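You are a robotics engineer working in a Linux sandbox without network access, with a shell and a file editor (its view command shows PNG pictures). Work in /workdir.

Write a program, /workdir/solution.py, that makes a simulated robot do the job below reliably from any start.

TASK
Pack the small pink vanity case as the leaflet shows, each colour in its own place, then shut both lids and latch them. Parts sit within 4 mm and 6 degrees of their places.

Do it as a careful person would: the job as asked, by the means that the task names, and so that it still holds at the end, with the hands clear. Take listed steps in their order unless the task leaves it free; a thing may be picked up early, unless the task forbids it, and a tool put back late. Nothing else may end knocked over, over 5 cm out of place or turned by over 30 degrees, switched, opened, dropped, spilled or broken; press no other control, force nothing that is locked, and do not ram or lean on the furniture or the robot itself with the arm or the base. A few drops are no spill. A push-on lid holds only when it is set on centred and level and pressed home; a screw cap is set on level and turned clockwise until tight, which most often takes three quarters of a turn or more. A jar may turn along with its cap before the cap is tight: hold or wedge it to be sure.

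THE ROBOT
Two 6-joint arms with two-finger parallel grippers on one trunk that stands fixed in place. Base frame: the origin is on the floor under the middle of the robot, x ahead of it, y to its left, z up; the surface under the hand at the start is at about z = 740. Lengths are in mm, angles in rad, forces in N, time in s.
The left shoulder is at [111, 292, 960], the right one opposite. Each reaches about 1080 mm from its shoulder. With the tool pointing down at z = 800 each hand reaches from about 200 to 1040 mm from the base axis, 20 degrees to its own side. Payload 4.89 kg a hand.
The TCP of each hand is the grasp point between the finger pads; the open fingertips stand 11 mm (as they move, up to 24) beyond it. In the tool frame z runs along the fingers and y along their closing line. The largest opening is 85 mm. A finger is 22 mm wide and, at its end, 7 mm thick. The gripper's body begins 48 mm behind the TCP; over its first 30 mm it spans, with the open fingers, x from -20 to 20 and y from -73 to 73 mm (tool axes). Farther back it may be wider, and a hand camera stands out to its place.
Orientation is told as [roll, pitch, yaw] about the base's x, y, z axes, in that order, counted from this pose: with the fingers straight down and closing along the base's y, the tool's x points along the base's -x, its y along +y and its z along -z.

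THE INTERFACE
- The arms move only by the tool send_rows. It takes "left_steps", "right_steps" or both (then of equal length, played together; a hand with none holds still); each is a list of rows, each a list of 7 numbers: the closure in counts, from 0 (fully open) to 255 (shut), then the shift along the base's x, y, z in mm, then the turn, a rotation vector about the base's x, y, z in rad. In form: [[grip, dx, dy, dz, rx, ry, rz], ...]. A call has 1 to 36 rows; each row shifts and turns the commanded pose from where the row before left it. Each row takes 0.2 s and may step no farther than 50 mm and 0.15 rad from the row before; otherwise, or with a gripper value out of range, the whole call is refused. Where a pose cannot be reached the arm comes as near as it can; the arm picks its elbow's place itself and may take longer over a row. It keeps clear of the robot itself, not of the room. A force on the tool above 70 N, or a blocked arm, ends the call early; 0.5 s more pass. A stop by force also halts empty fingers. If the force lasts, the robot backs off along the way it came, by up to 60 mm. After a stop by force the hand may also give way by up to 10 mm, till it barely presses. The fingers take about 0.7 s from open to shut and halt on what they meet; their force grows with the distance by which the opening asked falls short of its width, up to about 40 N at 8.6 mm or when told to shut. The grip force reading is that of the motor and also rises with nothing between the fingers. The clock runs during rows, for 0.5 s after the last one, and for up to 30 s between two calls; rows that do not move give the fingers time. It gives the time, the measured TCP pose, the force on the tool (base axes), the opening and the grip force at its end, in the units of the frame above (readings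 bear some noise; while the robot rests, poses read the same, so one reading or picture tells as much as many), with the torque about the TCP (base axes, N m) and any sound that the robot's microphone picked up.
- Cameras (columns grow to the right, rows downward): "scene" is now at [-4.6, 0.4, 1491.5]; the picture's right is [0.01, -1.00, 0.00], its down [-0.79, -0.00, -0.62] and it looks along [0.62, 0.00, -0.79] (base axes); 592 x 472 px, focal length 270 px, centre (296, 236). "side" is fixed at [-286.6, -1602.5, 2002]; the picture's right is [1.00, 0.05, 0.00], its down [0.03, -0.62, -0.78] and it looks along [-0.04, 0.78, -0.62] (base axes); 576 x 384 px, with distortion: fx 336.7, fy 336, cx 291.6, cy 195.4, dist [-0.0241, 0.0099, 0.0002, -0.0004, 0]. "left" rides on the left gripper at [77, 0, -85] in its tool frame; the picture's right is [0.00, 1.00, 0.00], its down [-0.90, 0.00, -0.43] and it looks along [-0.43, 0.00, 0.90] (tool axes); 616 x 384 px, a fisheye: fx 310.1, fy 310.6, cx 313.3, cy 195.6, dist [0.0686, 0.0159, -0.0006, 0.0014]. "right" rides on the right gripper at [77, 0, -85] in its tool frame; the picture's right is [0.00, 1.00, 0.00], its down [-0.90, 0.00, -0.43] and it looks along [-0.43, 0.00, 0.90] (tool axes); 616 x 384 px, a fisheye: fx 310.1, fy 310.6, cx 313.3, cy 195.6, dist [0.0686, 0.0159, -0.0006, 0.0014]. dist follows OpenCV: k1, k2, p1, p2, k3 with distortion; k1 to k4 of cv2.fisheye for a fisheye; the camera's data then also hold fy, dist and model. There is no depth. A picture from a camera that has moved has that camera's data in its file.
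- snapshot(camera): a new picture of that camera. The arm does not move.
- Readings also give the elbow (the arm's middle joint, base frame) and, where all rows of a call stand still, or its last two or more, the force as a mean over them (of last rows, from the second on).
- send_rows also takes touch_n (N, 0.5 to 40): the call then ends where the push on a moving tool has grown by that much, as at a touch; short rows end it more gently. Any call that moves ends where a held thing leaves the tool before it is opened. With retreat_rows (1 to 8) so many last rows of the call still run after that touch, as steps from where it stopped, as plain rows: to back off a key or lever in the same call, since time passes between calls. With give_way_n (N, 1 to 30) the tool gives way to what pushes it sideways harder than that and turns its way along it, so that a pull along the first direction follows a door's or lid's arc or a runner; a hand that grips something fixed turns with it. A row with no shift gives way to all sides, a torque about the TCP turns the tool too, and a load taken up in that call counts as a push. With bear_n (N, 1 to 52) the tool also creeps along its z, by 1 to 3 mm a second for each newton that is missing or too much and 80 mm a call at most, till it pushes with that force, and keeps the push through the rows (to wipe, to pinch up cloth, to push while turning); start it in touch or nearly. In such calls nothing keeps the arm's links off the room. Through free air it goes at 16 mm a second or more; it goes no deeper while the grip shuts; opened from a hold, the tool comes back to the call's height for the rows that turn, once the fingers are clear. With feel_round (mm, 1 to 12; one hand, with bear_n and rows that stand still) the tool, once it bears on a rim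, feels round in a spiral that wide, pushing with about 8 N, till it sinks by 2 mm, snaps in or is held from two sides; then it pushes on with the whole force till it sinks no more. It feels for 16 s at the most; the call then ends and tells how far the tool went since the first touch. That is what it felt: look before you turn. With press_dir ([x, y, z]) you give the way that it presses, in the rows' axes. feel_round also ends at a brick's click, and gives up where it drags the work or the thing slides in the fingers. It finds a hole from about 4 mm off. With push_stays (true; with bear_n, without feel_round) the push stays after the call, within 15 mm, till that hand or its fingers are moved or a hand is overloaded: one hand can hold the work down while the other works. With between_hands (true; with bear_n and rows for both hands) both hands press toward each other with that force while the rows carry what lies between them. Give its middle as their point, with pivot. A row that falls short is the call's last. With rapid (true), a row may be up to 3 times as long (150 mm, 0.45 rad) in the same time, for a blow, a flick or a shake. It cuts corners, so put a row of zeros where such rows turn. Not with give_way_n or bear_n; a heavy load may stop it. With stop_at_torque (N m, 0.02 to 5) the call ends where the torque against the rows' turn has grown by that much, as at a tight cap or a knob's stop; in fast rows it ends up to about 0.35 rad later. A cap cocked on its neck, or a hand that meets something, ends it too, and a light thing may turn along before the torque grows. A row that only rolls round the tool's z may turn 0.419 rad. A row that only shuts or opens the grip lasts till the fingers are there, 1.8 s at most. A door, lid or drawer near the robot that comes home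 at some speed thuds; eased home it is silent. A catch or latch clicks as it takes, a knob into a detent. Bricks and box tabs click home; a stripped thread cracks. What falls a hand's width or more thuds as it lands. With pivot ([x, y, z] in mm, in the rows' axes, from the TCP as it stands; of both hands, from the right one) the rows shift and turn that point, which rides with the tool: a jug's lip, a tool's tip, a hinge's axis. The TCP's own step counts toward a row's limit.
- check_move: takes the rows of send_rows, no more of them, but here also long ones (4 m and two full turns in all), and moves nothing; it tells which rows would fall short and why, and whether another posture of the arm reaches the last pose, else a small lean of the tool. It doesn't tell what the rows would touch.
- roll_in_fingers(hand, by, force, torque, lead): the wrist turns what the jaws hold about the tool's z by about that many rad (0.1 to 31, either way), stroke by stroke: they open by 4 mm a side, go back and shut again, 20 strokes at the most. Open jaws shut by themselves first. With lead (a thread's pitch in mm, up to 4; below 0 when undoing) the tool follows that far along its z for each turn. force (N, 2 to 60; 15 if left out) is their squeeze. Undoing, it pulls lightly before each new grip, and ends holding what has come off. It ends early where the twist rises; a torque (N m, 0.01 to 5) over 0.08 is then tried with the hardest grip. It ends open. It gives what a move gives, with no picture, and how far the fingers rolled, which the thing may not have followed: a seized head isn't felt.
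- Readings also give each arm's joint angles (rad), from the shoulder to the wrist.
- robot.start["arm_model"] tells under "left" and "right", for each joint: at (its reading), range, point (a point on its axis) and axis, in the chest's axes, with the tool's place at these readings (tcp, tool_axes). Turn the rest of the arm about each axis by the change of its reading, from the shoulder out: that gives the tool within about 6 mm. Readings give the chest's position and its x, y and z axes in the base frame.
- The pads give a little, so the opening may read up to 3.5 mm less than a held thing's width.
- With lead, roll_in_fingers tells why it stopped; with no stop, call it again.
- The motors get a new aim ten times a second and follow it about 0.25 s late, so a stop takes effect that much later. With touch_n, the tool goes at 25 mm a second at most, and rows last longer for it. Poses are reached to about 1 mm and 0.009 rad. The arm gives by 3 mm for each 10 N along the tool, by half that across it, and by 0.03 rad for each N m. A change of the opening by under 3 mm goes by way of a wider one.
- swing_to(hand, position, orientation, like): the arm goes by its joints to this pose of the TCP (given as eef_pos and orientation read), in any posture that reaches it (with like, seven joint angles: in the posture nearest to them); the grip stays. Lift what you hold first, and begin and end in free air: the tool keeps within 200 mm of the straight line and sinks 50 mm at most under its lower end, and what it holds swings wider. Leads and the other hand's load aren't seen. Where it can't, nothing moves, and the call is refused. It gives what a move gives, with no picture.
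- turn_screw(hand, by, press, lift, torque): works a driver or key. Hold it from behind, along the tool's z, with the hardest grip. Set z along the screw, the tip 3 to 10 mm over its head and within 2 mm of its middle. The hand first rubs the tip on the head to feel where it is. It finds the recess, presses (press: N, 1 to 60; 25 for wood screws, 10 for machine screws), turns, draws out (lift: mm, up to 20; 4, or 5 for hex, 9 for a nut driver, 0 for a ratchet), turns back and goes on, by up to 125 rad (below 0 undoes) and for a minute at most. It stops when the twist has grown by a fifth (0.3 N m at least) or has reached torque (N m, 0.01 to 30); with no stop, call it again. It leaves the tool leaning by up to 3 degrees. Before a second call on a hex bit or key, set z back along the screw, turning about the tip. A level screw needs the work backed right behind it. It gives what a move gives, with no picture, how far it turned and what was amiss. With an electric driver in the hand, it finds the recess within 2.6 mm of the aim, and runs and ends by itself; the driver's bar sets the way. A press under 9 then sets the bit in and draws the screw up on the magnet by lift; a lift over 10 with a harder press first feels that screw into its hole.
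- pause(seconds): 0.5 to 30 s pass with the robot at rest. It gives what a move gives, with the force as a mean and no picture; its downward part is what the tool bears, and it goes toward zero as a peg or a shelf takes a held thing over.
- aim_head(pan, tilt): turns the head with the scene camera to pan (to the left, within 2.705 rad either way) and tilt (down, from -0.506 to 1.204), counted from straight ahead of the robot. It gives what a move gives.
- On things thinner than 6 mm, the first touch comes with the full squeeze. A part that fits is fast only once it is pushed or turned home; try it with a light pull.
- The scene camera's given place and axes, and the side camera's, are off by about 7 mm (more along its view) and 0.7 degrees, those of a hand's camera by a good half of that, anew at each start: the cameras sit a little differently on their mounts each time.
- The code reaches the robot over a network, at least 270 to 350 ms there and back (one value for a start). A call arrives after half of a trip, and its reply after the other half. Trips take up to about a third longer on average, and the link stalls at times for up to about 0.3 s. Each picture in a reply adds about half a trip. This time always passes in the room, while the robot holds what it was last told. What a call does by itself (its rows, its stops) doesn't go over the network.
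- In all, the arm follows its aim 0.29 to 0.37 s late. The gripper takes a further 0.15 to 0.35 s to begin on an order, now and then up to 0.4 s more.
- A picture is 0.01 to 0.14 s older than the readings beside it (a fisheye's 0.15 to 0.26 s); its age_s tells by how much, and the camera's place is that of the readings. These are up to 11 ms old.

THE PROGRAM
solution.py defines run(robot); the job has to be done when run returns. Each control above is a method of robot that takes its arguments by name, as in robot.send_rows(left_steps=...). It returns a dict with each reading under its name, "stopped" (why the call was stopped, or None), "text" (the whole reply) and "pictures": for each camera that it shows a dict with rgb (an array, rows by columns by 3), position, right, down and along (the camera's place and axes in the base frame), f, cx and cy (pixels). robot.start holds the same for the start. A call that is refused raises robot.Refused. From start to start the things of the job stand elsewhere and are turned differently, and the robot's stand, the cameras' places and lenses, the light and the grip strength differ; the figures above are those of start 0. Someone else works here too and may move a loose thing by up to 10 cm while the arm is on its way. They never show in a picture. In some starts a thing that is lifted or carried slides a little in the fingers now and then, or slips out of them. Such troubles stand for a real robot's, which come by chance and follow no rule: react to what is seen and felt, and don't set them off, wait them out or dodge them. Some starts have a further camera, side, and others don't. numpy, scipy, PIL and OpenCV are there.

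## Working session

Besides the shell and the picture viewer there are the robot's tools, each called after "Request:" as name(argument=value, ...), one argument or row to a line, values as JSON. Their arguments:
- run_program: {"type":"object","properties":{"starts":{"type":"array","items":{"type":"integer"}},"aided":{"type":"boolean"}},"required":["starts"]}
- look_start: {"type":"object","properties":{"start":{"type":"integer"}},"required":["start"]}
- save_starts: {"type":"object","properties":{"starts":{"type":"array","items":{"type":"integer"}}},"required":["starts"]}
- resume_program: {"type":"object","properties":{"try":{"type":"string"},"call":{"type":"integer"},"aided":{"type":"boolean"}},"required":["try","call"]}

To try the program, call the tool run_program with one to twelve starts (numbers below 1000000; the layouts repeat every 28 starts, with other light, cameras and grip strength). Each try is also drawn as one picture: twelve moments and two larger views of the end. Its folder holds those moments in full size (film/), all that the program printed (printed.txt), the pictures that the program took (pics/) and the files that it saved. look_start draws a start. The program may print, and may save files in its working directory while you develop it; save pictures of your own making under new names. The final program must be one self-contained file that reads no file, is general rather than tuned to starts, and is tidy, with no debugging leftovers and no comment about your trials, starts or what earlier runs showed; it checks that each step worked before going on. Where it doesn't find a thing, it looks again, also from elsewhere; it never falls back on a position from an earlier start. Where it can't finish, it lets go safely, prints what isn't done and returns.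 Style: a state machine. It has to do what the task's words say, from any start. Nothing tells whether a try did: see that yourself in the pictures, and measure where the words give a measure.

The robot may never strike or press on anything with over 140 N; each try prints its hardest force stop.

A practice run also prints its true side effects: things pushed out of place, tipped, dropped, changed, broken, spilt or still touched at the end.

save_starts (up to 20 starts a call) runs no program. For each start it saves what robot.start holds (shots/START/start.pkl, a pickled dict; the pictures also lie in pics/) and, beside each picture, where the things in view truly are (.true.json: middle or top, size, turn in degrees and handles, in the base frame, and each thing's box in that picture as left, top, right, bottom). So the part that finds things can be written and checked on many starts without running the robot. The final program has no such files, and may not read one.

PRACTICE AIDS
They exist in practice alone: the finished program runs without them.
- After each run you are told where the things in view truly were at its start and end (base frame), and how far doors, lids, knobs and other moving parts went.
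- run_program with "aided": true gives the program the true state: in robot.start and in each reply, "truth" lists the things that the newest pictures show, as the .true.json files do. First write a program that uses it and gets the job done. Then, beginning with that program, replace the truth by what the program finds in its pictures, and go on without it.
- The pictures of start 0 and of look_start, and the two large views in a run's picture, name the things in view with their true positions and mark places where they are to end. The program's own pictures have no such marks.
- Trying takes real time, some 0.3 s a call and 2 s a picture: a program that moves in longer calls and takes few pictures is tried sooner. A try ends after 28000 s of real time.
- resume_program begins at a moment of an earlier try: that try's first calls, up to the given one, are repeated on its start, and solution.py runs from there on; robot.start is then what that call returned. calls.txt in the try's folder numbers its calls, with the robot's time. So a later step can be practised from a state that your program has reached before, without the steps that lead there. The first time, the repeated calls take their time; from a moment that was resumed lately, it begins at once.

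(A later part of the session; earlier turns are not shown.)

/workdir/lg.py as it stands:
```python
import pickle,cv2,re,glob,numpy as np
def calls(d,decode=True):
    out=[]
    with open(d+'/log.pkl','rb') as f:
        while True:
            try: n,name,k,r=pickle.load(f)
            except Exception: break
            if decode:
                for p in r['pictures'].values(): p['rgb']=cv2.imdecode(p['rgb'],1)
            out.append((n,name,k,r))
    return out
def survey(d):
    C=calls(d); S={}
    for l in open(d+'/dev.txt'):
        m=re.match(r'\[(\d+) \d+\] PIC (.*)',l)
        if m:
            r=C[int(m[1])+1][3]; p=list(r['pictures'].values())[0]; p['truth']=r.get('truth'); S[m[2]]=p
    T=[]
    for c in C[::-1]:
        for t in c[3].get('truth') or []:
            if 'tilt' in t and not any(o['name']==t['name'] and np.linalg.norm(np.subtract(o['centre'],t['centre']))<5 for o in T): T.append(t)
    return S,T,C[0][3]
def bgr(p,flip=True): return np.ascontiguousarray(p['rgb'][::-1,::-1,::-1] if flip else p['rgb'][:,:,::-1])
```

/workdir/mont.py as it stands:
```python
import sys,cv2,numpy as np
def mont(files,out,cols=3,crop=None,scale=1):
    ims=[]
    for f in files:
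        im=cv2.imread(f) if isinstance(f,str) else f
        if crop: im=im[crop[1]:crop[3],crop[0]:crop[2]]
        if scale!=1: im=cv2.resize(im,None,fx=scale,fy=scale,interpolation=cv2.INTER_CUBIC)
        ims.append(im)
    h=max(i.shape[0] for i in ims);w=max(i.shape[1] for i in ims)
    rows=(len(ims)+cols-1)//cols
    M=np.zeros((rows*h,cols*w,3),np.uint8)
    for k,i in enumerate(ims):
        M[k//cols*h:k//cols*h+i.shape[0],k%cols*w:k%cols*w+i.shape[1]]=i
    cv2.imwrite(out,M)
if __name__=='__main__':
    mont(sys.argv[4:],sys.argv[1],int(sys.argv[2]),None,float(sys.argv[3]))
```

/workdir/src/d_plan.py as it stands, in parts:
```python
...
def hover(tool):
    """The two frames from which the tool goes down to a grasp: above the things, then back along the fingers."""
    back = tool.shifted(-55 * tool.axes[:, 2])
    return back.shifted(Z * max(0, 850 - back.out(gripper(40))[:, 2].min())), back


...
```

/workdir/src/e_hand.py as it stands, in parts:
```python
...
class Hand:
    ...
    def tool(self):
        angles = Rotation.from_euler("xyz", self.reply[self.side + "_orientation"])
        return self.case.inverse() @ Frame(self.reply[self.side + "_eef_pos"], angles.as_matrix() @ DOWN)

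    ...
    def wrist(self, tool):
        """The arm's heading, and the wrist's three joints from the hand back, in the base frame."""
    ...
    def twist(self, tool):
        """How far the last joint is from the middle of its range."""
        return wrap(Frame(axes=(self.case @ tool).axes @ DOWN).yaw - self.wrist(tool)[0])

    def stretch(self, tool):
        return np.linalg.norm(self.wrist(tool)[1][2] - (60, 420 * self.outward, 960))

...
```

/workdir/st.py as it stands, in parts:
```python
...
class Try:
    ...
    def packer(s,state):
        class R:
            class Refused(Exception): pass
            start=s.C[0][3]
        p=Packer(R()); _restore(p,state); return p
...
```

```bash
cd /workdir; cat src/d_plan.py
```

```text
# ======== Planning grasps ========

DOWN = np.diag([-1.0, 1.0, -1.0])
ROOMY, TIGHT = 12.0, 1.5
SPARE_SPOTS = np.r_[grid(span(-130, 150, 35), span(270, 410, 35), [MAT]),
                    grid(span(-100, 250, 35), span(490, 560, 35), [TABLE]), grid([250], span(350, 455, 35), [TABLE])]
ON_TABLE = Block((-150, 380), (-560, 560), (TABLE, RIM))
IN_CASE, UPRIGHT, ON_ITS_SIDE = range(3)
Grasp = collections.namedtuple("Grasp", "cost tool width opening away")


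def tool_at(position, pitch=0.0, yaw=0.0):
    return Frame(position, turn(yaw * Z) @ turn(pitch * Y) @ DOWN)


def fingertip(opening):
    """How far the fingertips stand beyond the TCP."""
    return np.interp(opening, (18, 32, 45, 58.5, 72.6, 85), (24.1, 23.5, 21.8, 19.3, 15.5, 10.9))


def finger_solids(opening):
    """The two fingers from their tips to their links, in the tool's frame."""
    tip, w = fingertip(opening), opening / 2
    parts = [(11, w, w + 7, tip - 7, tip), (11, w, w + 13, tip - 43, tip - 8), (17, w, w + 30, tip - 58, tip - 43),
             (17, 30, 63 + 0.28 * w, -90, 0.24 * w - 45)]
    return [Block((-x, x), (s * y0, s * y1), (z0, z1)) for x, y0, y1, z0, z1 in parts for s in (1, -1)]


@functools.cache
def gripper(opening):
    """Points on the gripper's surface in the tool's frame."""
    solids = finger_solids(opening) + [Block((-20, 20), (-40, 40), (-80, -48)), Rod((-200, -75), (38, 38)),
                                       Block((-55, -30), (-17, 17), (-120, -83)),
                                       Block((58, 104), (-24, 24), (-120, -78))]
    return np.concatenate([solid.surface(6 if i < 4 else 12) for i, solid in enumerate(solids)])


class Room:
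    """The solids that a hand has to keep clear of, above a level floor."""

    def __init__(self, solids, floor):
        self.solids, self.floor = solids, floor
        corners = [solid.corners() for solid in solids]
        self.low, self.high = (np.array([end(c, 0) for c in corners]) for end in (np.min, np.max))

    def clearance(self, points, enough=ROOMY):
        least = enough
        near = ((points.max(0) > self.low - enough) & (points.min(0) < self.high + enough)).all(1)
        for i in np.flatnonzero(near):
            close = points[largest(np.maximum(self.low[i] - points, points - self.high[i])) < least]
            if len(close):
                least = min(least, self.solids[i].distance(close).min())
        return least if points[:, 2].min() > self.floor + TIGHT else -1.0


def room_round(thing, solids):
    return Room(solids, thing.frame.out(thing.surface)[:, 2].min() - 0.5)


def swept(points, shifts):
    return (points + np.array(shifts)[:, None]).reshape(-1, 3)


def holds(thing):
    """The ways to hold the thing, the best first, each as its cost and the thing's frame in the tool's."""
    def hold(cost, tilt, point, beyond=0.0, width=thing.width):
        axes = turn(tilt * Y) @ DOWN
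        return cost, Frame(np.array(point) + axes[:, 2] * (beyond - fingertip(width)), axes).inverse()

    tilts = np.radians([0, 12, -12, 24, -24, 36, -36])
    if thing.kind == "divider":
        by_edges = [(40 - x / 10, Frame((x, 0, fingertip(60) - 1), turn(QUARTER * X))) for x in (70, 55, 40)]
        return [hold(0, 0, (-14, 0, 8))] + by_edges
    if thing.kind == "tray":
        return [hold(12 * abs(tilt), tilt, (0, 0, -3 + 11 * abs(math.sin(tilt)))) for tilt in tilts]
    if thing.kind == "box":
        found = [hold(14 * abs(tilt) + abs(x) / 6, tilt, (x, 0, 0.5 + 6 * abs(math.sin(tilt))))
                 for tilt in tilts[:5] for x in (0, 20, -20)]
        return sorted(found, key=lambda hold: hold[0]) + [hold(25, 0, (0, 0, 3.5))]
    found, cap = [], np.ptp(thing.body[-1].zs)
    for tilt in np.r_[tilts, np.radians([-45, -58, 58, 75, -75, 90, -90, 108, -108, 125, -125])]:
        sin, cos = abs(math.sin(tilt)), math.cos(tilt)
        beyond = np.clip((thing.half[0] - 2.5 - 11 * abs(cos)) / (sin + 1e-6), 0, 10)
        depth = min(20 + 11 * sin, cap - 1.5) - (beyond * cos + 11 * sin if cos > 0 else (11 - 13 * cos) / sin)
        found.append(hold(10 * abs(tilt), tilt, (0, 0, thing.half[2] - depth), beyond))
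        if sin > 0.8:
            found.append(hold(35 - 10 * sin, tilt, (0, 0, -20), beyond, 2 * thing.half[1]))
            # With the very fingertips, for a tube that lies between walls.
            found += [hold(45 - 10 * sin, tilt, (0, 0, z), 2.5, 2 * thing.half[1] if z < 0 else thing.width)
                      for z in (28, -14, -28)]
    return sorted(found, key=lambda hold: hold[0])


def between_pads(held, seen):
    """The hold as seen, but for what the pads don't allow: it only slides along them and turns about their normal."""
    return Frame(seen.origin * (1, 0, 1), turn(rotation_between(held, seen)[1] * Y) @ held.axes)


def fit_hold(thing, views, tool, held, blockers, trust):
    """How the thing sits in the fingers, in which it may have slid or turned. trust: the head start of held."""
    def agreement(frame, shifts, gap):
        return np.mean([np.sqrt(thing.match([view], frame, blockers, shifts, gap)[0]) for view in views], 0) ** 2

    def fit(angle, shifts, play):
        pad = (fingertip(thing.width) - 8) * Z
        frame = tool @ Frame(pad, turn(angle * Y)) @ held.shifted(-pad)
        scores = agreement(frame, shifts, 2.0)
        frame = frame.shifted(shifts[scores.argmax()])
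        if play is None:
            return scores.max()
        frame = thing.refine(views, frame, blockers, (4, 1, 4, 1e-3, play, 1e-3), tool.axes, (4, 3, 2))
        return agreement(frame, np.zeros((1, 3)), 1.5)[0], between_pads(held, tool.inverse() @ frame)

    views = [view for view in views if thing.match([view], tool @ held, blockers)[1]]
    if not views:
        return held
    slides = grid(span(-9, 9, 3), [0], span(-9, 21, 3)) @ tool.axes.T
    angles = sorted(span(-0.7, 0.7, 0.07), key=lambda angle: -fit(angle, slides, None))
    score, kept = fit(0, np.zeros((1, 3)), 1e-3)
    if kept.is_near(held, 4, 1):
        kept = kept.shifted((held.origin - kept.origin) / 2)
    slid = fit(0, slides if thing.kind == "tube" else swept(slides, np.outer((-21, 0, 21), tool.axes[:, 0])), 1e-3)
    turned = max((fit(angle, slides, 0.03) for angle in angles[:2]), key=lambda option: option[0])
    dev("fits", np.array([score, slid[0], turned[0]]), rotation_between(held, turned[1])[1] * 1000)
    return max((score + trust, kept), (slid[0] + 0.7 * trust, slid[1]), turned, key=lambda option: option[0])[1]


def tool_frames(thing, frame, held):
    """The tool's frames that hold the thing at frame, or at a frame where it looks the same."""
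    if thing.kind == "divider":
        tools = (frame @ Frame(axes=turn(math.pi * axis)) @ held.inverse() for axis in (0 * X, X, Y, Z))
        return [tool for tool in tools if tool.axes[2, 2] < -0.48]
    count = 24 if thing.kind == "tube" else 2
    if thing.kind == "tube" and frame.axes[2, 2] < 0.7:
        rolled = (frame @ held.inverse()).axes[:, 1]
        across = np.cross(Z, frame.axes[:, 2])
        frame, count = frame @ Frame.level(0, 0, 0, math.atan2(np.cross(rolled, across) @ frame.axes[:, 2],
                                                               rolled @ across)), 2
    tools = (frame @ Frame.level(0, 0, 0, 2 * math.pi * i / count) @ held.inverse() for i in range(count))
    return [tool for tool in tools if tool.axes[2, 2] < -0.48 and abs(tool.axes[2, 1]) < 0.3]


def hover(tool):
    """The two frames from which the tool goes down to a grasp: above the things, then back along the fingers."""
    back = tool.shifted(-55 * tool.axes[:, 2])
    return back.shifted(Z * max(0, 850 - back.out(gripper(40))[:, 2].min())), back


def way_in(hand, tool, opening, room):
    """The clearance with which the hand comes down to this frame; below 0 where it can't."""
    above, back = hover(tool)
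    if not (hand.reaches(tool) and hand.reaches(above)):
        return -1.0
    way = [part * (back.origin - tool.origin) for part in (0, 0.3, 0.6, 1)]
    way += [above.origin - tool.origin + height * Z for height in (0, 30, 70)]
    return min(room.clearance(swept(tool.out(gripper(opening)), way)), hand.elbow_room(tool, room))


def plan_grasp(hand, thing, frame, held, room):
    """The best way to take the thing so from that frame, with the first shift away after it."""
    options, width = [], thing.width_in(held)
    for tool in tool_frames(thing, frame, held):
        for extra, cost in ((20, 0), (10, 3), (6, 12)):
            clear = way_in(hand, tool, width + extra, room)
            if clear > TIGHT and room.clearance(tool.out(gripper(width)) + 3 * Z) > 0:
                options.append((cost + 2 * (ROOMY - clear) + hand.awkwardness(tool), tool, width + extra))
            if clear > ROOMY - 1.5 or clear < -7:
                break
    load = frame.out(thing.surface)
    for cost, tool, opening in sorted(options, key=lambda option: option[0])[:6]:
        touched = [solid for solid in room.solids if solid.distance(load).min() < TIGHT]
        others = Room([solid for solid in room.solids if solid not in touched], room.floor)
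        parts = (tool.out(gripper(width)), room), (load, others)
        shifts = [-55 * tool.axes[:, 2]] + [14 * Z + far * way for far in (35, 80) for way in circle(8)]
        shifts = [15 * Z] + [shift for shift in shifts if hand.reaches(tool.shifted(shift))
                             and all(solid.distance(load + 0.1 * shift).min() > TIGHT for solid in touched)]
        clears = []
        for shift in shifts:
            way = [3 * Z + part * shift for part in (0.3, 0.6, 1)] + [shift + rise * Z for rise in span(15, 150, 15)]
            clears.append(min(among.clearance(swept(points, way), 7) for points, among in parts))
            if clears[-1] == 7:
                break
        if max(clears) > TIGHT:
            return Grasp(cost + 7 - max(clears), tool, width, opening, shifts[np.argmax(clears)])
    return None


def plan_release(hand, thing, held, goals, room):
    """The best way to set the thing down at one of these frames: its cost and the tool's frame."""
    options, points = [], gripper(thing.width_in(held) + thing.slack)
    for tool in (tool for goal in goals for tool in tool_frames(thing, goal, held)):
        if hand.reaches(tool) and hand.reaches(tool.shifted(100 * Z)):
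            way = swept(tool.out(points), [height * Z for height in (0, 20, 45, 80)])
            clear = min(room.clearance(way), hand.elbow_room(tool, room))
            if clear > 0.3:
                options.append((12 / (1 + clear / 2) + abs(tool.axes[0, 1]) + hand.awkwardness(tool), tool))
    return min(options, key=lambda option: option[0], default=None)


def spare_places(hand, thing, room, upright):
    """Frames on free parts of the table at which the thing may be set down, and from which it is taken easily."""
    free = np.array([room.clearance(spot[None] + 12 * Z, 110) for spot in SPARE_SPOTS])
    order = np.argsort(-free + 0.05 * np.linalg.norm(SPARE_SPOTS[:, :2] - (0, 340), axis=1))
    usual = [held for _, held in (holds(thing)[:1] if upright else holds(thing)[5:9])]

    def easy(spot):
        tools = (tool for held in usual for tool in tool_frames(thing, spot, held))
        return any(way_in(hand, tool, thing.width + 20, room) > 8 for tool in tools)

    frames = []
    for x, y, z in SPARE_SPOTS[order[free[order] > max(thing.half[:2]) + 20]][:40]:
        if upright:
            yaws = [0] if thing.kind == "tube" else np.arange(4) * math.pi / 4
            spots = [Frame.level(x, y, z + thing.half[2], yaw) for yaw in yaws]
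        else:
            spots = [lying(x, y, z + thing.half[0], yaw) for yaw in np.arange(8) * math.pi / 4]
        frames += [spot for spot in spots if room.clearance(spot.out(thing.surface) + 3 * Z) == ROOMY and easy(spot)]
        if len(frames) > (3 if upright and thing.kind == "tube" else 16):
            break
    return frames


def goals_for(hand, thing, room, stage):
    if stage == IN_CASE:
        return [thing.place]
    if thing.kind == "tube" or (thing.kind == "box" and stage == UPRIGHT):
        return spare_places(hand, thing, room, stage == UPRIGHT)
    return []


def plan_set_down(hand, thing, held, room, stage, goals):
    if stage == IN_CASE and held.axes[2, 2] > -0.75:
        return None
    return plan_release(hand, thing, held, goals, room)


def plan_pick(hand, thing, solids, first_stage=IN_CASE):
    """The grasp that best brings the thing nearer to its place: into the case, or first to a spare place."""
    here, there = room_round(thing, solids), Room(solids, TABLE)
    ways, best = holds(thing), None
    grasp_for = functools.cache(lambda i: plan_grasp(hand, thing, thing.frame, ways[i][1], here))
    goals = functools.cache(lambda stage: goals_for(hand, thing, there, stage))
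    for stage, detour in list(enumerate((0, 14, 50)))[first_stage:]:
        for i, (cost, held) in enumerate(ways):
            if best and detour + cost + 2 >= best.cost:
                break
            grasp = grasp_for(i)
            held = ways[0][1] if thing.kind == "divider" else held
            release = grasp and plan_set_down(hand, thing, held, there, stage, goals(stage))
            if release and not (best and detour + cost + grasp.cost + release[0] >= best.cost):
                best = grasp._replace(cost=detour + cost + grasp.cost + release[0])
                dev_plan = (stage, cost, grasp.cost, release[0], grasp.opening, grasp.away)
    dev("plan", thing.name, *(dev_plan if best else ["NONE"]))
    return best


def pushers(hand, thing, way, solids):
    """The tool's frames that have its shut fingertips just behind the thing, ready to push it that way."""
    origin, room = thing.frame.origin, room_round(thing, solids + thing.solids())
    load = thing.frame.out(thing.surface) - origin
    rear = (load[abs(load @ np.cross(Z, way)) < 14] @ way).min()
    found = []
    for pitch, yaw in grid((0, 0.35, -0.35, 0.7, -0.7), np.arange(8) * math.pi / 4):
        tool = tool_at(origin, pitch, yaw + math.atan2(way[1], way[0]))
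        tool = tool.shifted(-fingertip(0) * tool.axes[:, 2])
        tool = tool.shifted(Z * (max(room.floor, MAT) + 5 - tool.out(gripper(0))[:, 2].min()))
        points = tool.out(gripper(0)) - origin
        tool = tool.shifted((rear - 8 - (points[points[:, 2] < load[:, 2].max() + 5] @ way).max()) * way)
        if way_in(hand, tool, 0, room) > 4:
            found.append(tool)
    return found


def plan_shove(hand, thing, solids):
    """A push that brings a low thing to where it can be taken: the tool's first and last frame."""
    room, load = room_round(thing, solids), thing.frame.out(thing.surface)
    ways = circle(16) @ turn(math.atan2(thing.frame.axes[1, 1], thing.frame.axes[0, 1]) * Z).T
    ways = np.r_[ways[::4], ways[2::4], ways[1::2]]
    pushers_for = functools.cache(lambda i: pushers(hand, thing, ways[i], solids))
    for far in (50, 85, 130, 180):
        for i, way in enumerate(ways):
            there, slide = thing.frame.shifted(far * way), np.outer(span(10, far + 8, 15), way)
            if ON_TABLE.distance(there.origin) > 0 or room.clearance(swept(load + 3 * Z, slide[:-1])) < 4:
                continue
            pushes = ((first, first.shifted(slide[-1])) for first in pushers_for(i))
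            push = next(((first, last) for first, last in pushes if way_in(hand, last, 0, room) > 4
                         and room.clearance(swept(first.out(gripper(0)), slide)) > 4), None)
            if push and any(plan_grasp(hand, thing, there, held, room) for _, held in holds(thing)[:14:2]):
                dev("shove", thing.name, far, way, push[0].axes[:, 2])
                return push
    return None
```

```bash
cd /workdir; cat rd.py; cat rs.py; cat st.py; cat t28.py; python rd.py runs/038_start129 left 166-180
```

```text
import sys,numpy as np
from lg import *
C=calls(sys.argv[1],False); side=sys.argv[2]
for rng in sys.argv[3:]:
    a,b=map(int,rng.split('-'))
    for n,name,k,r in C[a:b+1]:
        if name=='send_rows': print(n,'t=%.1f'%r['t'],len(k.get(side+'_steps',[])),'rows',np.round(r[side+'_eef_pos']).astype(int),'op',r[side+'_opening'],'ff',r[side+'_finger_force'],'F',r[side+'_ft_force'],'M',r[side+'_moment'],(r['stopped'] or '')[:60].replace('stopped in ',''),[l for l in r['text'].split('\n') if l.startswith('heard')])
        else: print(n,name,k.get('camera',''),r.get('t'))
    print()
"""python rs.py <dir> <call> <tail.py>: solution.py that starts from the state logged at that call; tail defines go(p)"""
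import sys,pickle,glob
S=[]
with open(sys.argv[1]+'/states.pkl','rb') as f:
    while True:
        try: S.append(pickle.load(f))
        except Exception: break
n=int(sys.argv[2]); s=[x for x in S if x[0]==n][0]; print('state',s[0],s[1])
import numpy as np
if not isinstance(s[2]['foot'],tuple) or np.shape(s[2]['foot'][0])!=(3,): s[2]['foot']=(np.array([220,0,740.]),np.eye(3))
src=''.join(open(f).read() for f in sorted(glob.glob('src/[a-r]_*.py'))+['src/tap.py'])
tail=open(sys.argv[3]).read() if len(sys.argv)>3 else 'def go(p):\n    p.find_case=getattr(p,%r); p.run()\n'%s[1]
src+='\n'+tail+'''
def _run(robot):
    s=_pk.loads(%r)
    robot.start=dict(s['hands'][0][5],**s['hands'][1][5])
    p=Packer(robot); _restore(p,s); go(p)
'''%pickle.dumps(s[2])
open('solution.py','w').write(src)
"""loads states of a try into the present source"""
import glob,sys,pickle,time,numpy as np
from lg import *
from mont import mont
np.set_printoptions(precision=2,suppress=True,linewidth=200)
for f in sorted(glob.glob('/workdir/src/[a-r]_*.py'))+['/workdir/src/tap.py']: exec(compile(open(f).read(),f,'exec'))
class Note:
    truth=None; n=0; lines=[]; verbose=False
    def note(s,t):
        s.lines.append(t)
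        if s.verbose: print('    ',t)
_LOG=NOTE=Note(); ERR=_err
class Stop(Exception): pass
class Try:
    def __init__(s,d):
        s.C=calls(d,False); s.S=[]
        with open(d+'/states.pkl','rb') as f:
            while True:
                try: s.S.append(pickle.load(f))
                except Exception: break
    def pic(s,n):
        p=list(s.C[n][3]['pictures'].values())[0]; return dict(p,rgb=cv2.imdecode(p['rgb'],1))
    def packer(s,state):
        class R:
            class Refused(Exception): pass
            start=s.C[0][3]
        p=Packer(R()); _restore(p,state); return p
    def view(s,p,n,lenient=True):
        """ColourView of picture call n"""
        h=getattr(p,s.C[n][2]['camera']); keep=h.reply
        h.reply=next(c[3] for c in s.C[n::-1] if h.side+'_opening' in c[3])
        v=ColourView(s.pic(n),h.mount,h.case,h.gain,h.fingers(),lenient); h.reply=keep
        NOTE.truth=(s.C[n][3].get('truth') or [])+((s.C[n-1][3].get('truth') or []) if s.C[n-1][3]['pictures'] else [])
        return v
def draw(v,pairs,scale=1):
    im=cv2.resize(v.rgb[:,:,::-1].astype(np.uint8),None,fx=scale,fy=scale,interpolation=cv2.INTER_CUBIC)
    for t,f in pairs:
        if f is None: continue
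        for u in v.project(f.out(t.outline(v,f)[0])):
            if abs(u).max()<2000: cv2.circle(im,tuple(int(round(c)) for c in (u+.5)*scale-.5),0 if scale<2 else 1,(255,0,0),-1)
    return np.ascontiguousarray(im[::-1,::-1])
from st import *
import sys
T=Try('runs/035_start4'); s=[x for x in T.S if x[1]=='make_room'][-1]; p=T.packer(s[2]); t=p.thing; h=p.hand
sol=p.solids(t); room=room_round(t,sol); there=Room(sol,TABLE)
print([(o.name,o.frame.origin) for o in p.things if o.frame and np.linalg.norm(o.frame.origin-t.frame.origin)<140])
G={st:goals_for(h,t,there,st) for st in (1,2)}; print({k:len(v) for k,v in G.items()})
for c,held in holds(t):
    w=t.width_in(held); r=[]
    for tool in tool_frames(t,t.frame,held):
        r.append((tool.axes[:,2].round(2).tolist(),h.reaches(tool),round(float(room.clearance(tool.out(gripper(w+6)))),1),round(float(way_in(h,tool,w+6,room)),1)))
    g=plan_grasp(h,t,t.frame,held,room)
    if r: print(round(c),held.origin,r,bool(g),g and [bool(plan_set_down(h,t,held,there,st,G[st])) for st in (1,2)])
166 snapshot right None
167 t=385.1 10 rows [305 409 800] op 22.0 ff 39.7 F [0.8, -0.2, 0.3] M [0.02, 0.0, 0.03]  []
168 t=386.4 2 rows [305 408 801] op 22.0 ff 39.5 F [0.4, -0.4, -0.4] M [0.04, -0.01, -0.02]  []
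169 t=387.5 1 rows [305 408 801] op 22.0 ff 40.2 F [-0.4, -0.1, 0.6] M [0.03, -0.01, -0.02]  []
170 t=390.9 13 rows [304 409 777] op 22.0 ff 39.9 F [-0.5, -0.2, 0.8] M [-0.18, 0.02, -0.01] row 13 (left hand): the force on the tool changed []
171 t=392.5 1 rows [304 409 777] op 29.6 ff 0.1 F [-0.2, 0.2, -0.2] M [-0.05, -0.01, 0.03]  []
172 t=394.8 7 rows [304 408 807] op 29.6 ff 0.1 F [0.4, 0.6, -0.2] M [0.02, -0.01, -0.01]  []
173 t=396.9 6 rows [304 407 926] op 29.6 ff 0.1 F [-0.9, 0.3, -0.3] M [-0.01, 0.01, 0.01]  []
174 t=400.2 34 rows [ 305  396 1041] op 41.0 ff 0.0 F [0.3, -0.2, -0.4] M [0.06, 0.05, -0.01] row 9 (left hand): the arm was blocked (arm near  []
175 t=402.1 29 rows [ 305  383 1059] op 41.0 ff 0.0 F [0.8, 2.0, -0.8] M [-0.1, 0.07, -0.08]  []
176 t=404.1 23 rows [ 304  382 1060] op 41.0 ff 0.1 F [-0.1, 0.2, 0.2] M [0.0, -0.01, 0.03]  []
177 t=405.3 26 rows [ 304  382 1060] op 41.0 ff 0.0 F [-0.1, -0.3, 0.3] M [0.02, 0.01, -0.01]  []
178 t=407.2 23 rows [ 304  382 1060] op 41.0 ff 0.0 F [0.8, -0.6, 0.3] M [0.02, 0.01, 0.02]  []
179 t=408.4 26 rows [ 304  382 1060] op 41.0 ff 0.0 F [-0.4, -0.1, 0.2] M [-0.02, -0.02, -0.02]  []
180 t=410.1 23 rows [ 304  382 1060] op 41.0 ff 0.0 F [0.8, 0.1, -0.5] M [0.04, 0.0, 0.01]  []
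```

```bash
cd /workdir; grep -n "" runs/038_start129/dev.txt | sed -n '/orange/,$p' | tail -n 130 | cut -c1-220 | head -90; sed -n 170,180p runs/038_start129/calls.txt | cut -c1-300
```

```text
89:[103 242] held pink lip colour at [ 82.3  21.8 900.3] [0.07 0.   0.43] -0.13 21.90
90:[103 242] == enter pink lip colour
91:[104 248] == seat pink lip colour
92:[106 253] STOP stopped in row 11 (left hand): the force on the tool changed by as much as was asked; the commanded pose now l
93:[106 253] seat [0. 0. 0.] [-0.34  0.48  0.15]
94:[106 253] == release pink lip colour
95:[109 259] == check pink lip colour
96:[111 261] sits pink lip colour at [ 81.3  20.5 787. ] 0.60 [ 0.34 -0.47  0.  ] 1
97:[111 261] == choose pink lip colour
98:[111 261] plan red lip colour 0 0.00 0.04 7.68 41.50 [ 0.  0. 15.]
99:[111 261] plan purple lip colour 0 6.28 0.17 10.78 41.50 [ 0.  0. 15.]
100:[111 261] plan orange lip colour 2 25.49 4.12 1.93 41.20 [ 0.  0. 15.]
101:[111 261] == approach red lip colour
102:[111 261] cpu 3.0
103:[114 269] hover red lip colour at [ 50.2 519.9 774.8] 0.62 [ 0.96  0.54 -1.9 ]
104:[114 269] others [('purple', 0.0, 0.0), ('orange', 0.78, 0.75), ('teal n', 0.0, 0.0), ('yellow', 0.87, 1.0), ('blue n', 0.0, 0.0), ('cream ', 0.99, 1.0), ('brown ', 0.0, 0.0), ('green ', 0.69, 0.55), ('lemon ', 0.0, 
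105:[115 273] == lift red lip colour
106:[116 275] grip 21.90 [-0.21 -0.87  1.19]
107:[117 278] == carry red lip colour
108:[119 283] == measure red lip colour
109:[121 283] fits [0.6 0.6 0.6] -11.14
110:[121 283] nominal red lip colour at [ 81.8  62.7 900.4]
111:[121 283] held red lip colour at [ 82.   62.3 900. ] [0.46 0.   0.33] -0.01 21.90
112:[121 283] == enter red lip colour
113:[122 290] == seat red lip colour
114:[124 294] STOP stopped in row 11 (left hand): the force on the tool changed by as much as was asked; the commanded pose now l
115:[124 294] seat [0. 0. 0.] [0.29 0.02 0.63]
116:[124 294] == release red lip colour
117:[127 300] == check red lip colour
118:[129 302] sits red lip colour at [ 81.3  62.8 787. ] 0.55 [ 0.27 -0.24  0.  ] 1
119:[129 302] == choose red lip colour
120:[129 302] plan purple lip colour 0 6.28 0.17 10.78 41.50 [ 0.  0. 15.]
121:[129 302] plan orange lip colour 2 25.49 4.12 1.93 41.20 [ 0.  0. 15.]
122:[129 302] == approach purple lip colour
123:[129 302] cpu 2.3
124:[132 309] hover purple lip colour at [-123.5  494.2  751.9] 0.71 [0.32 1.31 0.88]
125:[132 309] others [('orange', 0.89, 1.0), ('teal n', 0.97, 1.0), ('yellow', 0.92, 1.0), ('blue n', 0.97, 1.0), ('cream ', 1.09, 1.0), ('brown ', 0.0, 0.0), ('green ', 0.86, 1.0), ('lemon ', 0.98, 1.0), ('lilac ', 0.68
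126:[133 316] == lift purple lip colour
127:[134 318] grip 21.60 [-0.82  1.18 -0.79]
128:[135 320] == carry purple lip colour
129:[137 327] == measure purple lip colour
130:[139 327] fits [0.55 0.55 0.54] -18.38
131:[139 327] nominal purple lip colour at [ 79.4 -20.6 899.5]
132:[139 327] held purple lip colour at [ 80.9 -20.3 899.9] [-1.43  0.    0.59] -0.04 21.60
133:[139 327] == enter purple lip colour
134:[140 334] == seat purple lip colour
135:[143 340] STOP stopped in row 11 (left hand): the force on the tool changed by as much as was asked; the commanded pose now l
136:[143 340] seat [0. 0. 0.] [-0.28 -0.68  0.48]
137:[143 340] == release purple lip colour
138:[146 346] == check purple lip colour
139:[148 347] sits purple lip colour at [ 82.6 -20.3 787. ] 0.57 [1.56 0.72 0.  ] 1
140:[148 347] == choose purple lip colour
141:[148 347] plan orange lip colour 2 25.49 4.12 1.93 41.20 [ 0.  0. 15.]
142:[148 347] == approach orange lip colour
143:[151 353] hover orange lip colour at [213.7 269.6 751.7] 0.77 [-0.29  0.4   0.02]
144:[151 353] others [('teal n', 0.0, 0.0), ('yellow', 0.0, 0.0), ('blue n', 0.0, 0.0), ('cream ', 0.9, 1.0), ('brown ', 0.0, 0.0), ('green ', 0.68, 0.74), ('lemon ', 0.0, 0.0), ('lilac ', 0.0, 0.0), ('white ', 0.0, 0.0)
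145:[152 359] == lift orange lip colour
146:[153 361] grip 22.00 [0.11 0.66 0.93]
147:[154 364] == carry orange lip colour
148:[156 367] == measure orange lip colour
149:[158 367] fits [0.17 0.2  0.69] 581.75
150:[158 367] nominal orange lip colour at [250.8 560.7 874.5]
151:[158 367] held orange lip colour at [247.3 560.7 856.5] [ 8.9  0.  16.1] 581.75 22.00
152:[158 367] == carry orange lip colour
153:[160 374] == measure orange lip colour
154:[162 374] fits [0.61 0.65 0.65] -16.64
155:[162 374] nominal orange lip colour at [-130.1  410.9  878.8]
156:[162 374] held orange lip colour at [-130.1  404.7  876.7] [-2.2  0.   6.1] -0.06 22.00
157:[162 374] == carry orange lip colour
158:[164 378] == measure orange lip colour
159:[166 378] fits [0.63 0.63 0.63] -3.15
160:[166 378] nominal orange lip colour at [-129.7  410.6  876.8]
161:[166 378] held orange lip colour at [-129.7  411.9  877. ] [ 0.66  0.   -1.13] -0.01 22.00
162:[166 378] == enter orange lip colour
163:[167 385] == seat orange lip colour
164:[170 391] STOP stopped in row 13 (left hand): the force on the tool changed by as much as was asked; the commanded pose now l
165:[170 391] seat [0. 0. 0.] [-0.18  0.99  0.13]
166:[170 391] == release orange lip colour
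167:[173 397] == choose orange lip colour
168:[173 397] plan orange lip colour 1 10.12 6.97 1.85 41.50 [ 0.  0. 15.]
169:[173 397] == approach orange lip colour
170:[174 400] STOP stopped in row 9 (left hand): the arm was blocked (arm near the robot's body); the commanded pose is now the m
171:[175 402] REACH [-129.6  428.5 1059.2] 336.65
172:[175 402] == choose orange lip colour
173:[175 402] plan orange lip colour 1 10.12 6.97 1.85 41.50 [ 0.  0. 15.]
174:[175 402] == approach orange lip colour
175:[176 404] REACH [-130.5  428.  1059.5] 338.58
176:[177 405] REACH [-130.6  428.  1059.5] 338.68
177:[177 405] == choose orange lip colour
178:[177 405] plan orange lip colour 1 10.12 6.97 1.85 41.50 [ 0.  0. 15.]
170 390.9 s send_rows
171 392.5 s send_rows
172 394.8 s send_rows
173 396.9 s send_rows
174 400.2 s send_rows
175 402.1 s send_rows
176 404.1 s send_rows
177 405.3 s send_rows
178 407.2 s send_rows
179 408.4 s send_rows
180 410.1 s send_rows
```

```bash
cd /workdir; cat > t31.py <<'E'
from st import *
T=Try('runs/038_start129')
for n,name,k,r in T.C[150:180]:
    if name=='send_rows': print(n,np.round(r['left_eef_pos']),r['left_orientation'],r['left_joint angles'],r['left_elbow'])
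print(T.C[174][3]['text']); print(T.C[175][3]['text'])
import json
print(T.C[0][3]['arm_model']['left'])
s=[x for x in T.S if x[0]==173][-1]; print(s[1]); p=T.packer(s[2]); h=p.hand
g=p.grasp; print(g.tool.origin,g.tool.axes)
above,back=hover(g.tool)
for t in (h.aim,above,back,g.tool): print(t.origin,h.stretch(t),h.twist(t),h.wrist(t))
for r in T.C[174][2]['left_steps']: print(np.round(r,2))
E
export OMP_NUM_THREADS=1 OPENBLAS_NUM_THREADS=1; timeout 300 python t31.py
```

```text
152 [623. 224. 771.] [0.002, -0.304, 0.001] [0.124, 0.571, 0.0, 2.077, 2.951, 1.611, 0.12] [284.4, 385.4, 1317.2]
153 [623. 224. 771.] [0.002, -0.307, 0.002] [0.124, 0.572, 0.0, 2.079, 2.955, 1.611, 0.12] [288.2, 381.4, 1319.2]
154 [624. 224. 874.] [0.002, -0.304, 0.002] [0.124, 0.351, 0.0, 2.03, 2.684, 1.611, 0.12] [202.4, 394.5, 1362.4]
155 [659. 515. 894.] [-0.002, -0.312, 0.002] [-0.435, 0.319, 0.0, 2.0, 2.606, 1.44, -0.414] [183.8, 467.5, 1363.3]
159 [304. 404. 898.] [-0.004, -0.9, -1.567] [-1.082, -0.237, 0.0, 2.501, 1.426, 1.196, -2.82] [18.4, 325.7, 1371.9]
163 [304. 410. 898.] [-0.004, -0.9, -1.567] [-1.091, -0.223, 0.0, 2.492, 1.428, 1.201, -2.826] [23.4, 334.1, 1377.6]
167 [305. 409. 800.] [-0.004, -0.9, -1.567] [-1.087, 0.105, 0.0, 2.615, 1.88, 1.199, -2.824] [87.8, 456.9, 1383.1]
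168 [305. 408. 801.] [-0.004, -0.9, -1.567] [-1.087, 0.099, 0.0, 2.616, 1.874, 1.197, -2.822] [84.3, 456.1, 1383.2]
169 [305. 408. 801.] [-0.004, -0.9, -1.567] [-1.087, 0.099, 0.0, 2.616, 1.874, 1.197, -2.822] [84.3, 456.1, 1383.2]
170 [304. 409. 777.] [-0.002, -0.902, -1.567] [-1.093, 0.206, 0.0, 2.628, 1.991, 1.201, -2.829] [105.4, 494.5, 1377.5]
171 [304. 409. 777.] [-0.002, -0.902, -1.567] [-1.093, 0.206, 0.0, 2.63, 1.993, 1.201, -2.829] [105.4, 494.5, 1377.5]
172 [304. 408. 807.] [0.0, -0.899, -1.569] [-1.091, 0.072, 0.0, 2.615, 1.847, 1.199, -2.827] [79.1, 442.1, 1384.0]
173 [304. 407. 926.] [0.0, -0.899, -1.567] [-1.087, -0.298, 0.0, 2.45, 1.316, 1.197, -2.824] [6.4, 306.1, 1362.8]
174 [ 305.  396. 1041.] [0.0, -0.848, -1.148] [-1.349, -0.752, 0.0, 2.33, 0.84, 1.101, -2.681] [4.4, 134.1, 1269.7]
175 [ 305.  383. 1059.] [0.007, -0.804, -0.735] [-1.96, -1.185, 0.0, 2.292, 0.354, 1.244, -2.82] [216.4, 59.4, 1121.1]
176 [ 304.  382. 1060.] [0.0, -0.799, -0.723] [-1.955, -1.189, 0.0, 2.29, 0.358, 1.244, -2.806] [212.8, 60.8, 1120.7]
177 [ 304.  382. 1060.] [0.0, -0.799, -0.723] [-1.955, -1.189, 0.0, 2.29, 0.358, 1.244, -2.805] [212.8, 60.8, 1120.7]
178 [ 304.  382. 1060.] [0.0, -0.799, -0.723] [-1.955, -1.189, 0.0, 2.29, 0.358, 1.244, -2.805] [212.8, 60.8, 1120.7]
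179 [ 304.  382. 1060.] [0.0, -0.799, -0.723] [-1.955, -1.189, 0.0, 2.29, 0.358, 1.244, -2.805] [212.8, 60.8, 1120.7]
t: 400.2
left_eef_pos: [304.9, 395.7, 1040.7]
left_orientation: [0.0, -0.848, -1.148]
left_ft_force: [0.3, -0.2, -0.4]
left_moment: [0.06, 0.05, -0.01]
left_opening: 41.0
left_finger_force: 0.0
left_joint angles: [-1.349, -0.752, 0.0, 2.33, 0.84, 1.101, -2.681]
left_elbow: [4.4, 134.1, 1269.7]
left hand out of reach, approached as far as the arm can: row 9 (row 9: the arm would meet the robot's body; short by 4.0 mm and 0.122 rad)
right_eef_pos: [326.0, -341.4, 1063.6]
right_orientation: [0.004, -0.6, 1.203]
right_ft_force: [-0.8, -1.3, -0.3]
right_moment: [0.08, 0.03, 0.04]
right_opening: 85.2
right_finger_force: 0.1
right_joint angles: [-0.867, -0.808, 0.0, 2.272, 1.145, 1.054, -2.155]
right_elbow: [-132.9, -179.5, 1253.4]
left joints allow a turn about the tool's z of: [0.349, -5.585]
chest position: [0.4, -0.7, 960.1]
chest axes: [[1.0, -0.0001, -0.0006], [0.0001, 1.0, 0.0006], [0.0006, -0.0006, 1.0]]
head pan, tilt: [-0.079, 1.049]
stops so far: 1
stopped in row 9 (left hand): the arm was blocked (arm near the robot's body); the commanded pose is now the measured one
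t: 402.1
left_eef_pos: [304.6, 382.9, 1059.2]
left_orientation: [0.007, -0.804, -0.735]
left_ft_force: [0.8, 2.0, -0.8]
left_moment: [-0.1, 0.07, -0.08]
left_opening: 41.0
left_finger_force: 0.0
left_joint angles: [-1.96, -1.185, 0.0, 2.292, 0.354, 1.244, -2.82]
left_elbow: [216.4, 59.4, 1121.1]
left hand out of reach, approached as far as the arm can: row 5 (row 5: the arm would meet the robot's body; short by 3.0 mm and 0.087 rad)
right_eef_pos: [326.3, -340.2, 1064.0]
right_orientation: [0.004, -0.6, 1.203]
right_ft_force: [1.3, 0.1, 0.5]
right_moment: [0.01, 0.1, 0.03]
right_opening: 85.2
right_finger_force: 0.0
right_joint angles: [-0.867, -0.808, 0.0, 2.272, 1.145, 1.052, -2.157]
right_elbow: [-132.9, -179.5, 1253.4]
left joints allow a turn about the tool's z of: [0.175, -1.222]
chest position: [0.7, 0.7, 959.8]
chest axes: [[1.0, 0.0, -0.0007], [0.0, 1.0, -0.0006], [0.0007, 0.0006, 1.0]]
head pan, tilt: [-0.079, 1.049]
stops so far: 1
{'at': [-0.24923, -0.08308, 0.0, 1.79088, 1.7078, 1.5708, -0.24923], 'range': [[-2.96706, 2.96706], [-1.65806, 1.95477], [0.0, 0.0], [0.03491, 2.86234], [-1.15192, 4.76475], [-2.96706, 2.96706], [-3.05433, 3.05433]], 'point': [[60.0, 420.0, 0.0], [94.0, 286.3, 0.0], [94.0, 286.3, 0.0], [27.6, 404.5, 423.5], [403.9, 500.3, 370.0], [435.2, 377.2, 370.0], [532.1, 401.9, 270.0]], 'axis': [[0.0, 0.0, -1.0], [-0.2466, 0.9691, 0.0], [0.0, 0.0, 0.0], [-0.2466, 0.9691, 0.0], [0.2466, -0.9691, 0.0], [0.9691, 0.2466, 0.0], [0.0, 0.0001, 1.0]], 'slides': [False, False, False, False, False, False, False], 'tcp': [532.1, 401.9, 128.0], 'tool_axes': [[-1.0, 0.0, 0.0], [0.0, 1.0, -0.0001], [0.0, -0.0001, -1.0]]}
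approach
[-130.    381.31  774.64] [[-0.   -1.    0.  ]
 [-0.85  0.    0.53]
 [-0.53  0.   -0.85]]
[-130.17  454.97  926.26] 280.02608137337586 -2.6598757716485943 (1.0928757716485946, array([[ 303.76,  599.27, 1076.31],
       [ 273.17,  540.21, 1150.99],
       [ 154.19,  601.84, 1150.99]]))
[-130.    352.16  874.87] 261.3355145487295 1.9505395349495123 (-0.3794087088315869, array([[ 304.25,  178.35, 1080.1 ],
       [ 213.76,  214.43, 1102.66],
       [ 263.39,  338.9 , 1102.66]]))
[-130.    352.16  821.28] 236.38457261960147 1.9505395349495123 (-0.3794087088315869, array([[ 304.25,  178.35, 1026.51],
       [ 213.76,  214.43, 1049.08],
       [ 263.39,  338.9 , 1049.08]]))
[-130.    381.31  774.64] 199.80544568436596 1.8604131885432578 (-0.2892823624253323, array([[304.24, 207.5 , 979.87],
       [209.89, 235.58, 997.44],
       [248.11, 364.01, 997.44]]))
[130.    0.    0.   22.4   0.    0.    0. ]
[130.   0.   0.  45.   0.   0.   0.]
[130.    0.    0.   44.9   0.    0.    0. ]
[130.     0.    -3.9    1.4    0.01   0.     0.12]
[130.     0.    -4.1    0.     0.01   0.     0.12]
[130.     0.    -4.1    0.     0.01   0.     0.12]
[130.     0.    -4.     0.     0.01   0.01   0.12]
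[130.     0.    -4.1    0.     0.01   0.01   0.12]
[130.     0.    -4.1    0.     0.01   0.01   0.12]
[130.     0.1   -4.     0.     0.01   0.01   0.12]
[130.     0.    -4.1    0.     0.01   0.01   0.12]
[130.     0.    -4.1    0.     0.01   0.01   0.12]
[130.     0.    -4.     0.     0.01   0.01   0.12]
[130.     0.    -4.1    0.     0.     0.01   0.12]
[130.     0.    -4.     0.     0.     0.01   0.12]
[130.     0.    -4.1    0.     0.     0.01   0.12]
[130.     0.    -4.1    0.    -0.     0.01   0.12]
[130.     0.    -4.     0.    -0.     0.01   0.12]
[130.     0.    -4.1    0.    -0.     0.01   0.12]
[130.     0.    -4.1    0.    -0.01   0.01   0.12]
[130.     0.    -4.     0.    -0.01   0.01   0.12]
[130.     0.1   -4.1    0.    -0.01   0.01   0.12]
[130.     0.    -4.1    0.    -0.01   0.01   0.12]
[130.     0.    -4.     0.    -0.01   0.01   0.12]
[130.     0.    -4.1    0.    -0.01   0.01   0.12]
[130.     0.    -4.1    0.    -0.01   0.     0.12]
[130.     0.    -4.     0.    -0.01   0.     0.12]
[130.     0.    -4.1    0.    -0.01   0.     0.12]
[130.     0.    -1.3  -30.3   -0.     0.     0.04]
[130.   0.   0. -45.   0.   0.   0.]
[130.    0.    0.  -44.9   0.    0.    0. ]
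[130.   0.   0. -27.   0.   0.   0.]
[130.    0.    0.  -13.4   0.    0.    0. ]
[130.    0.    0.   -4.5   0.    0.    0. ]
```

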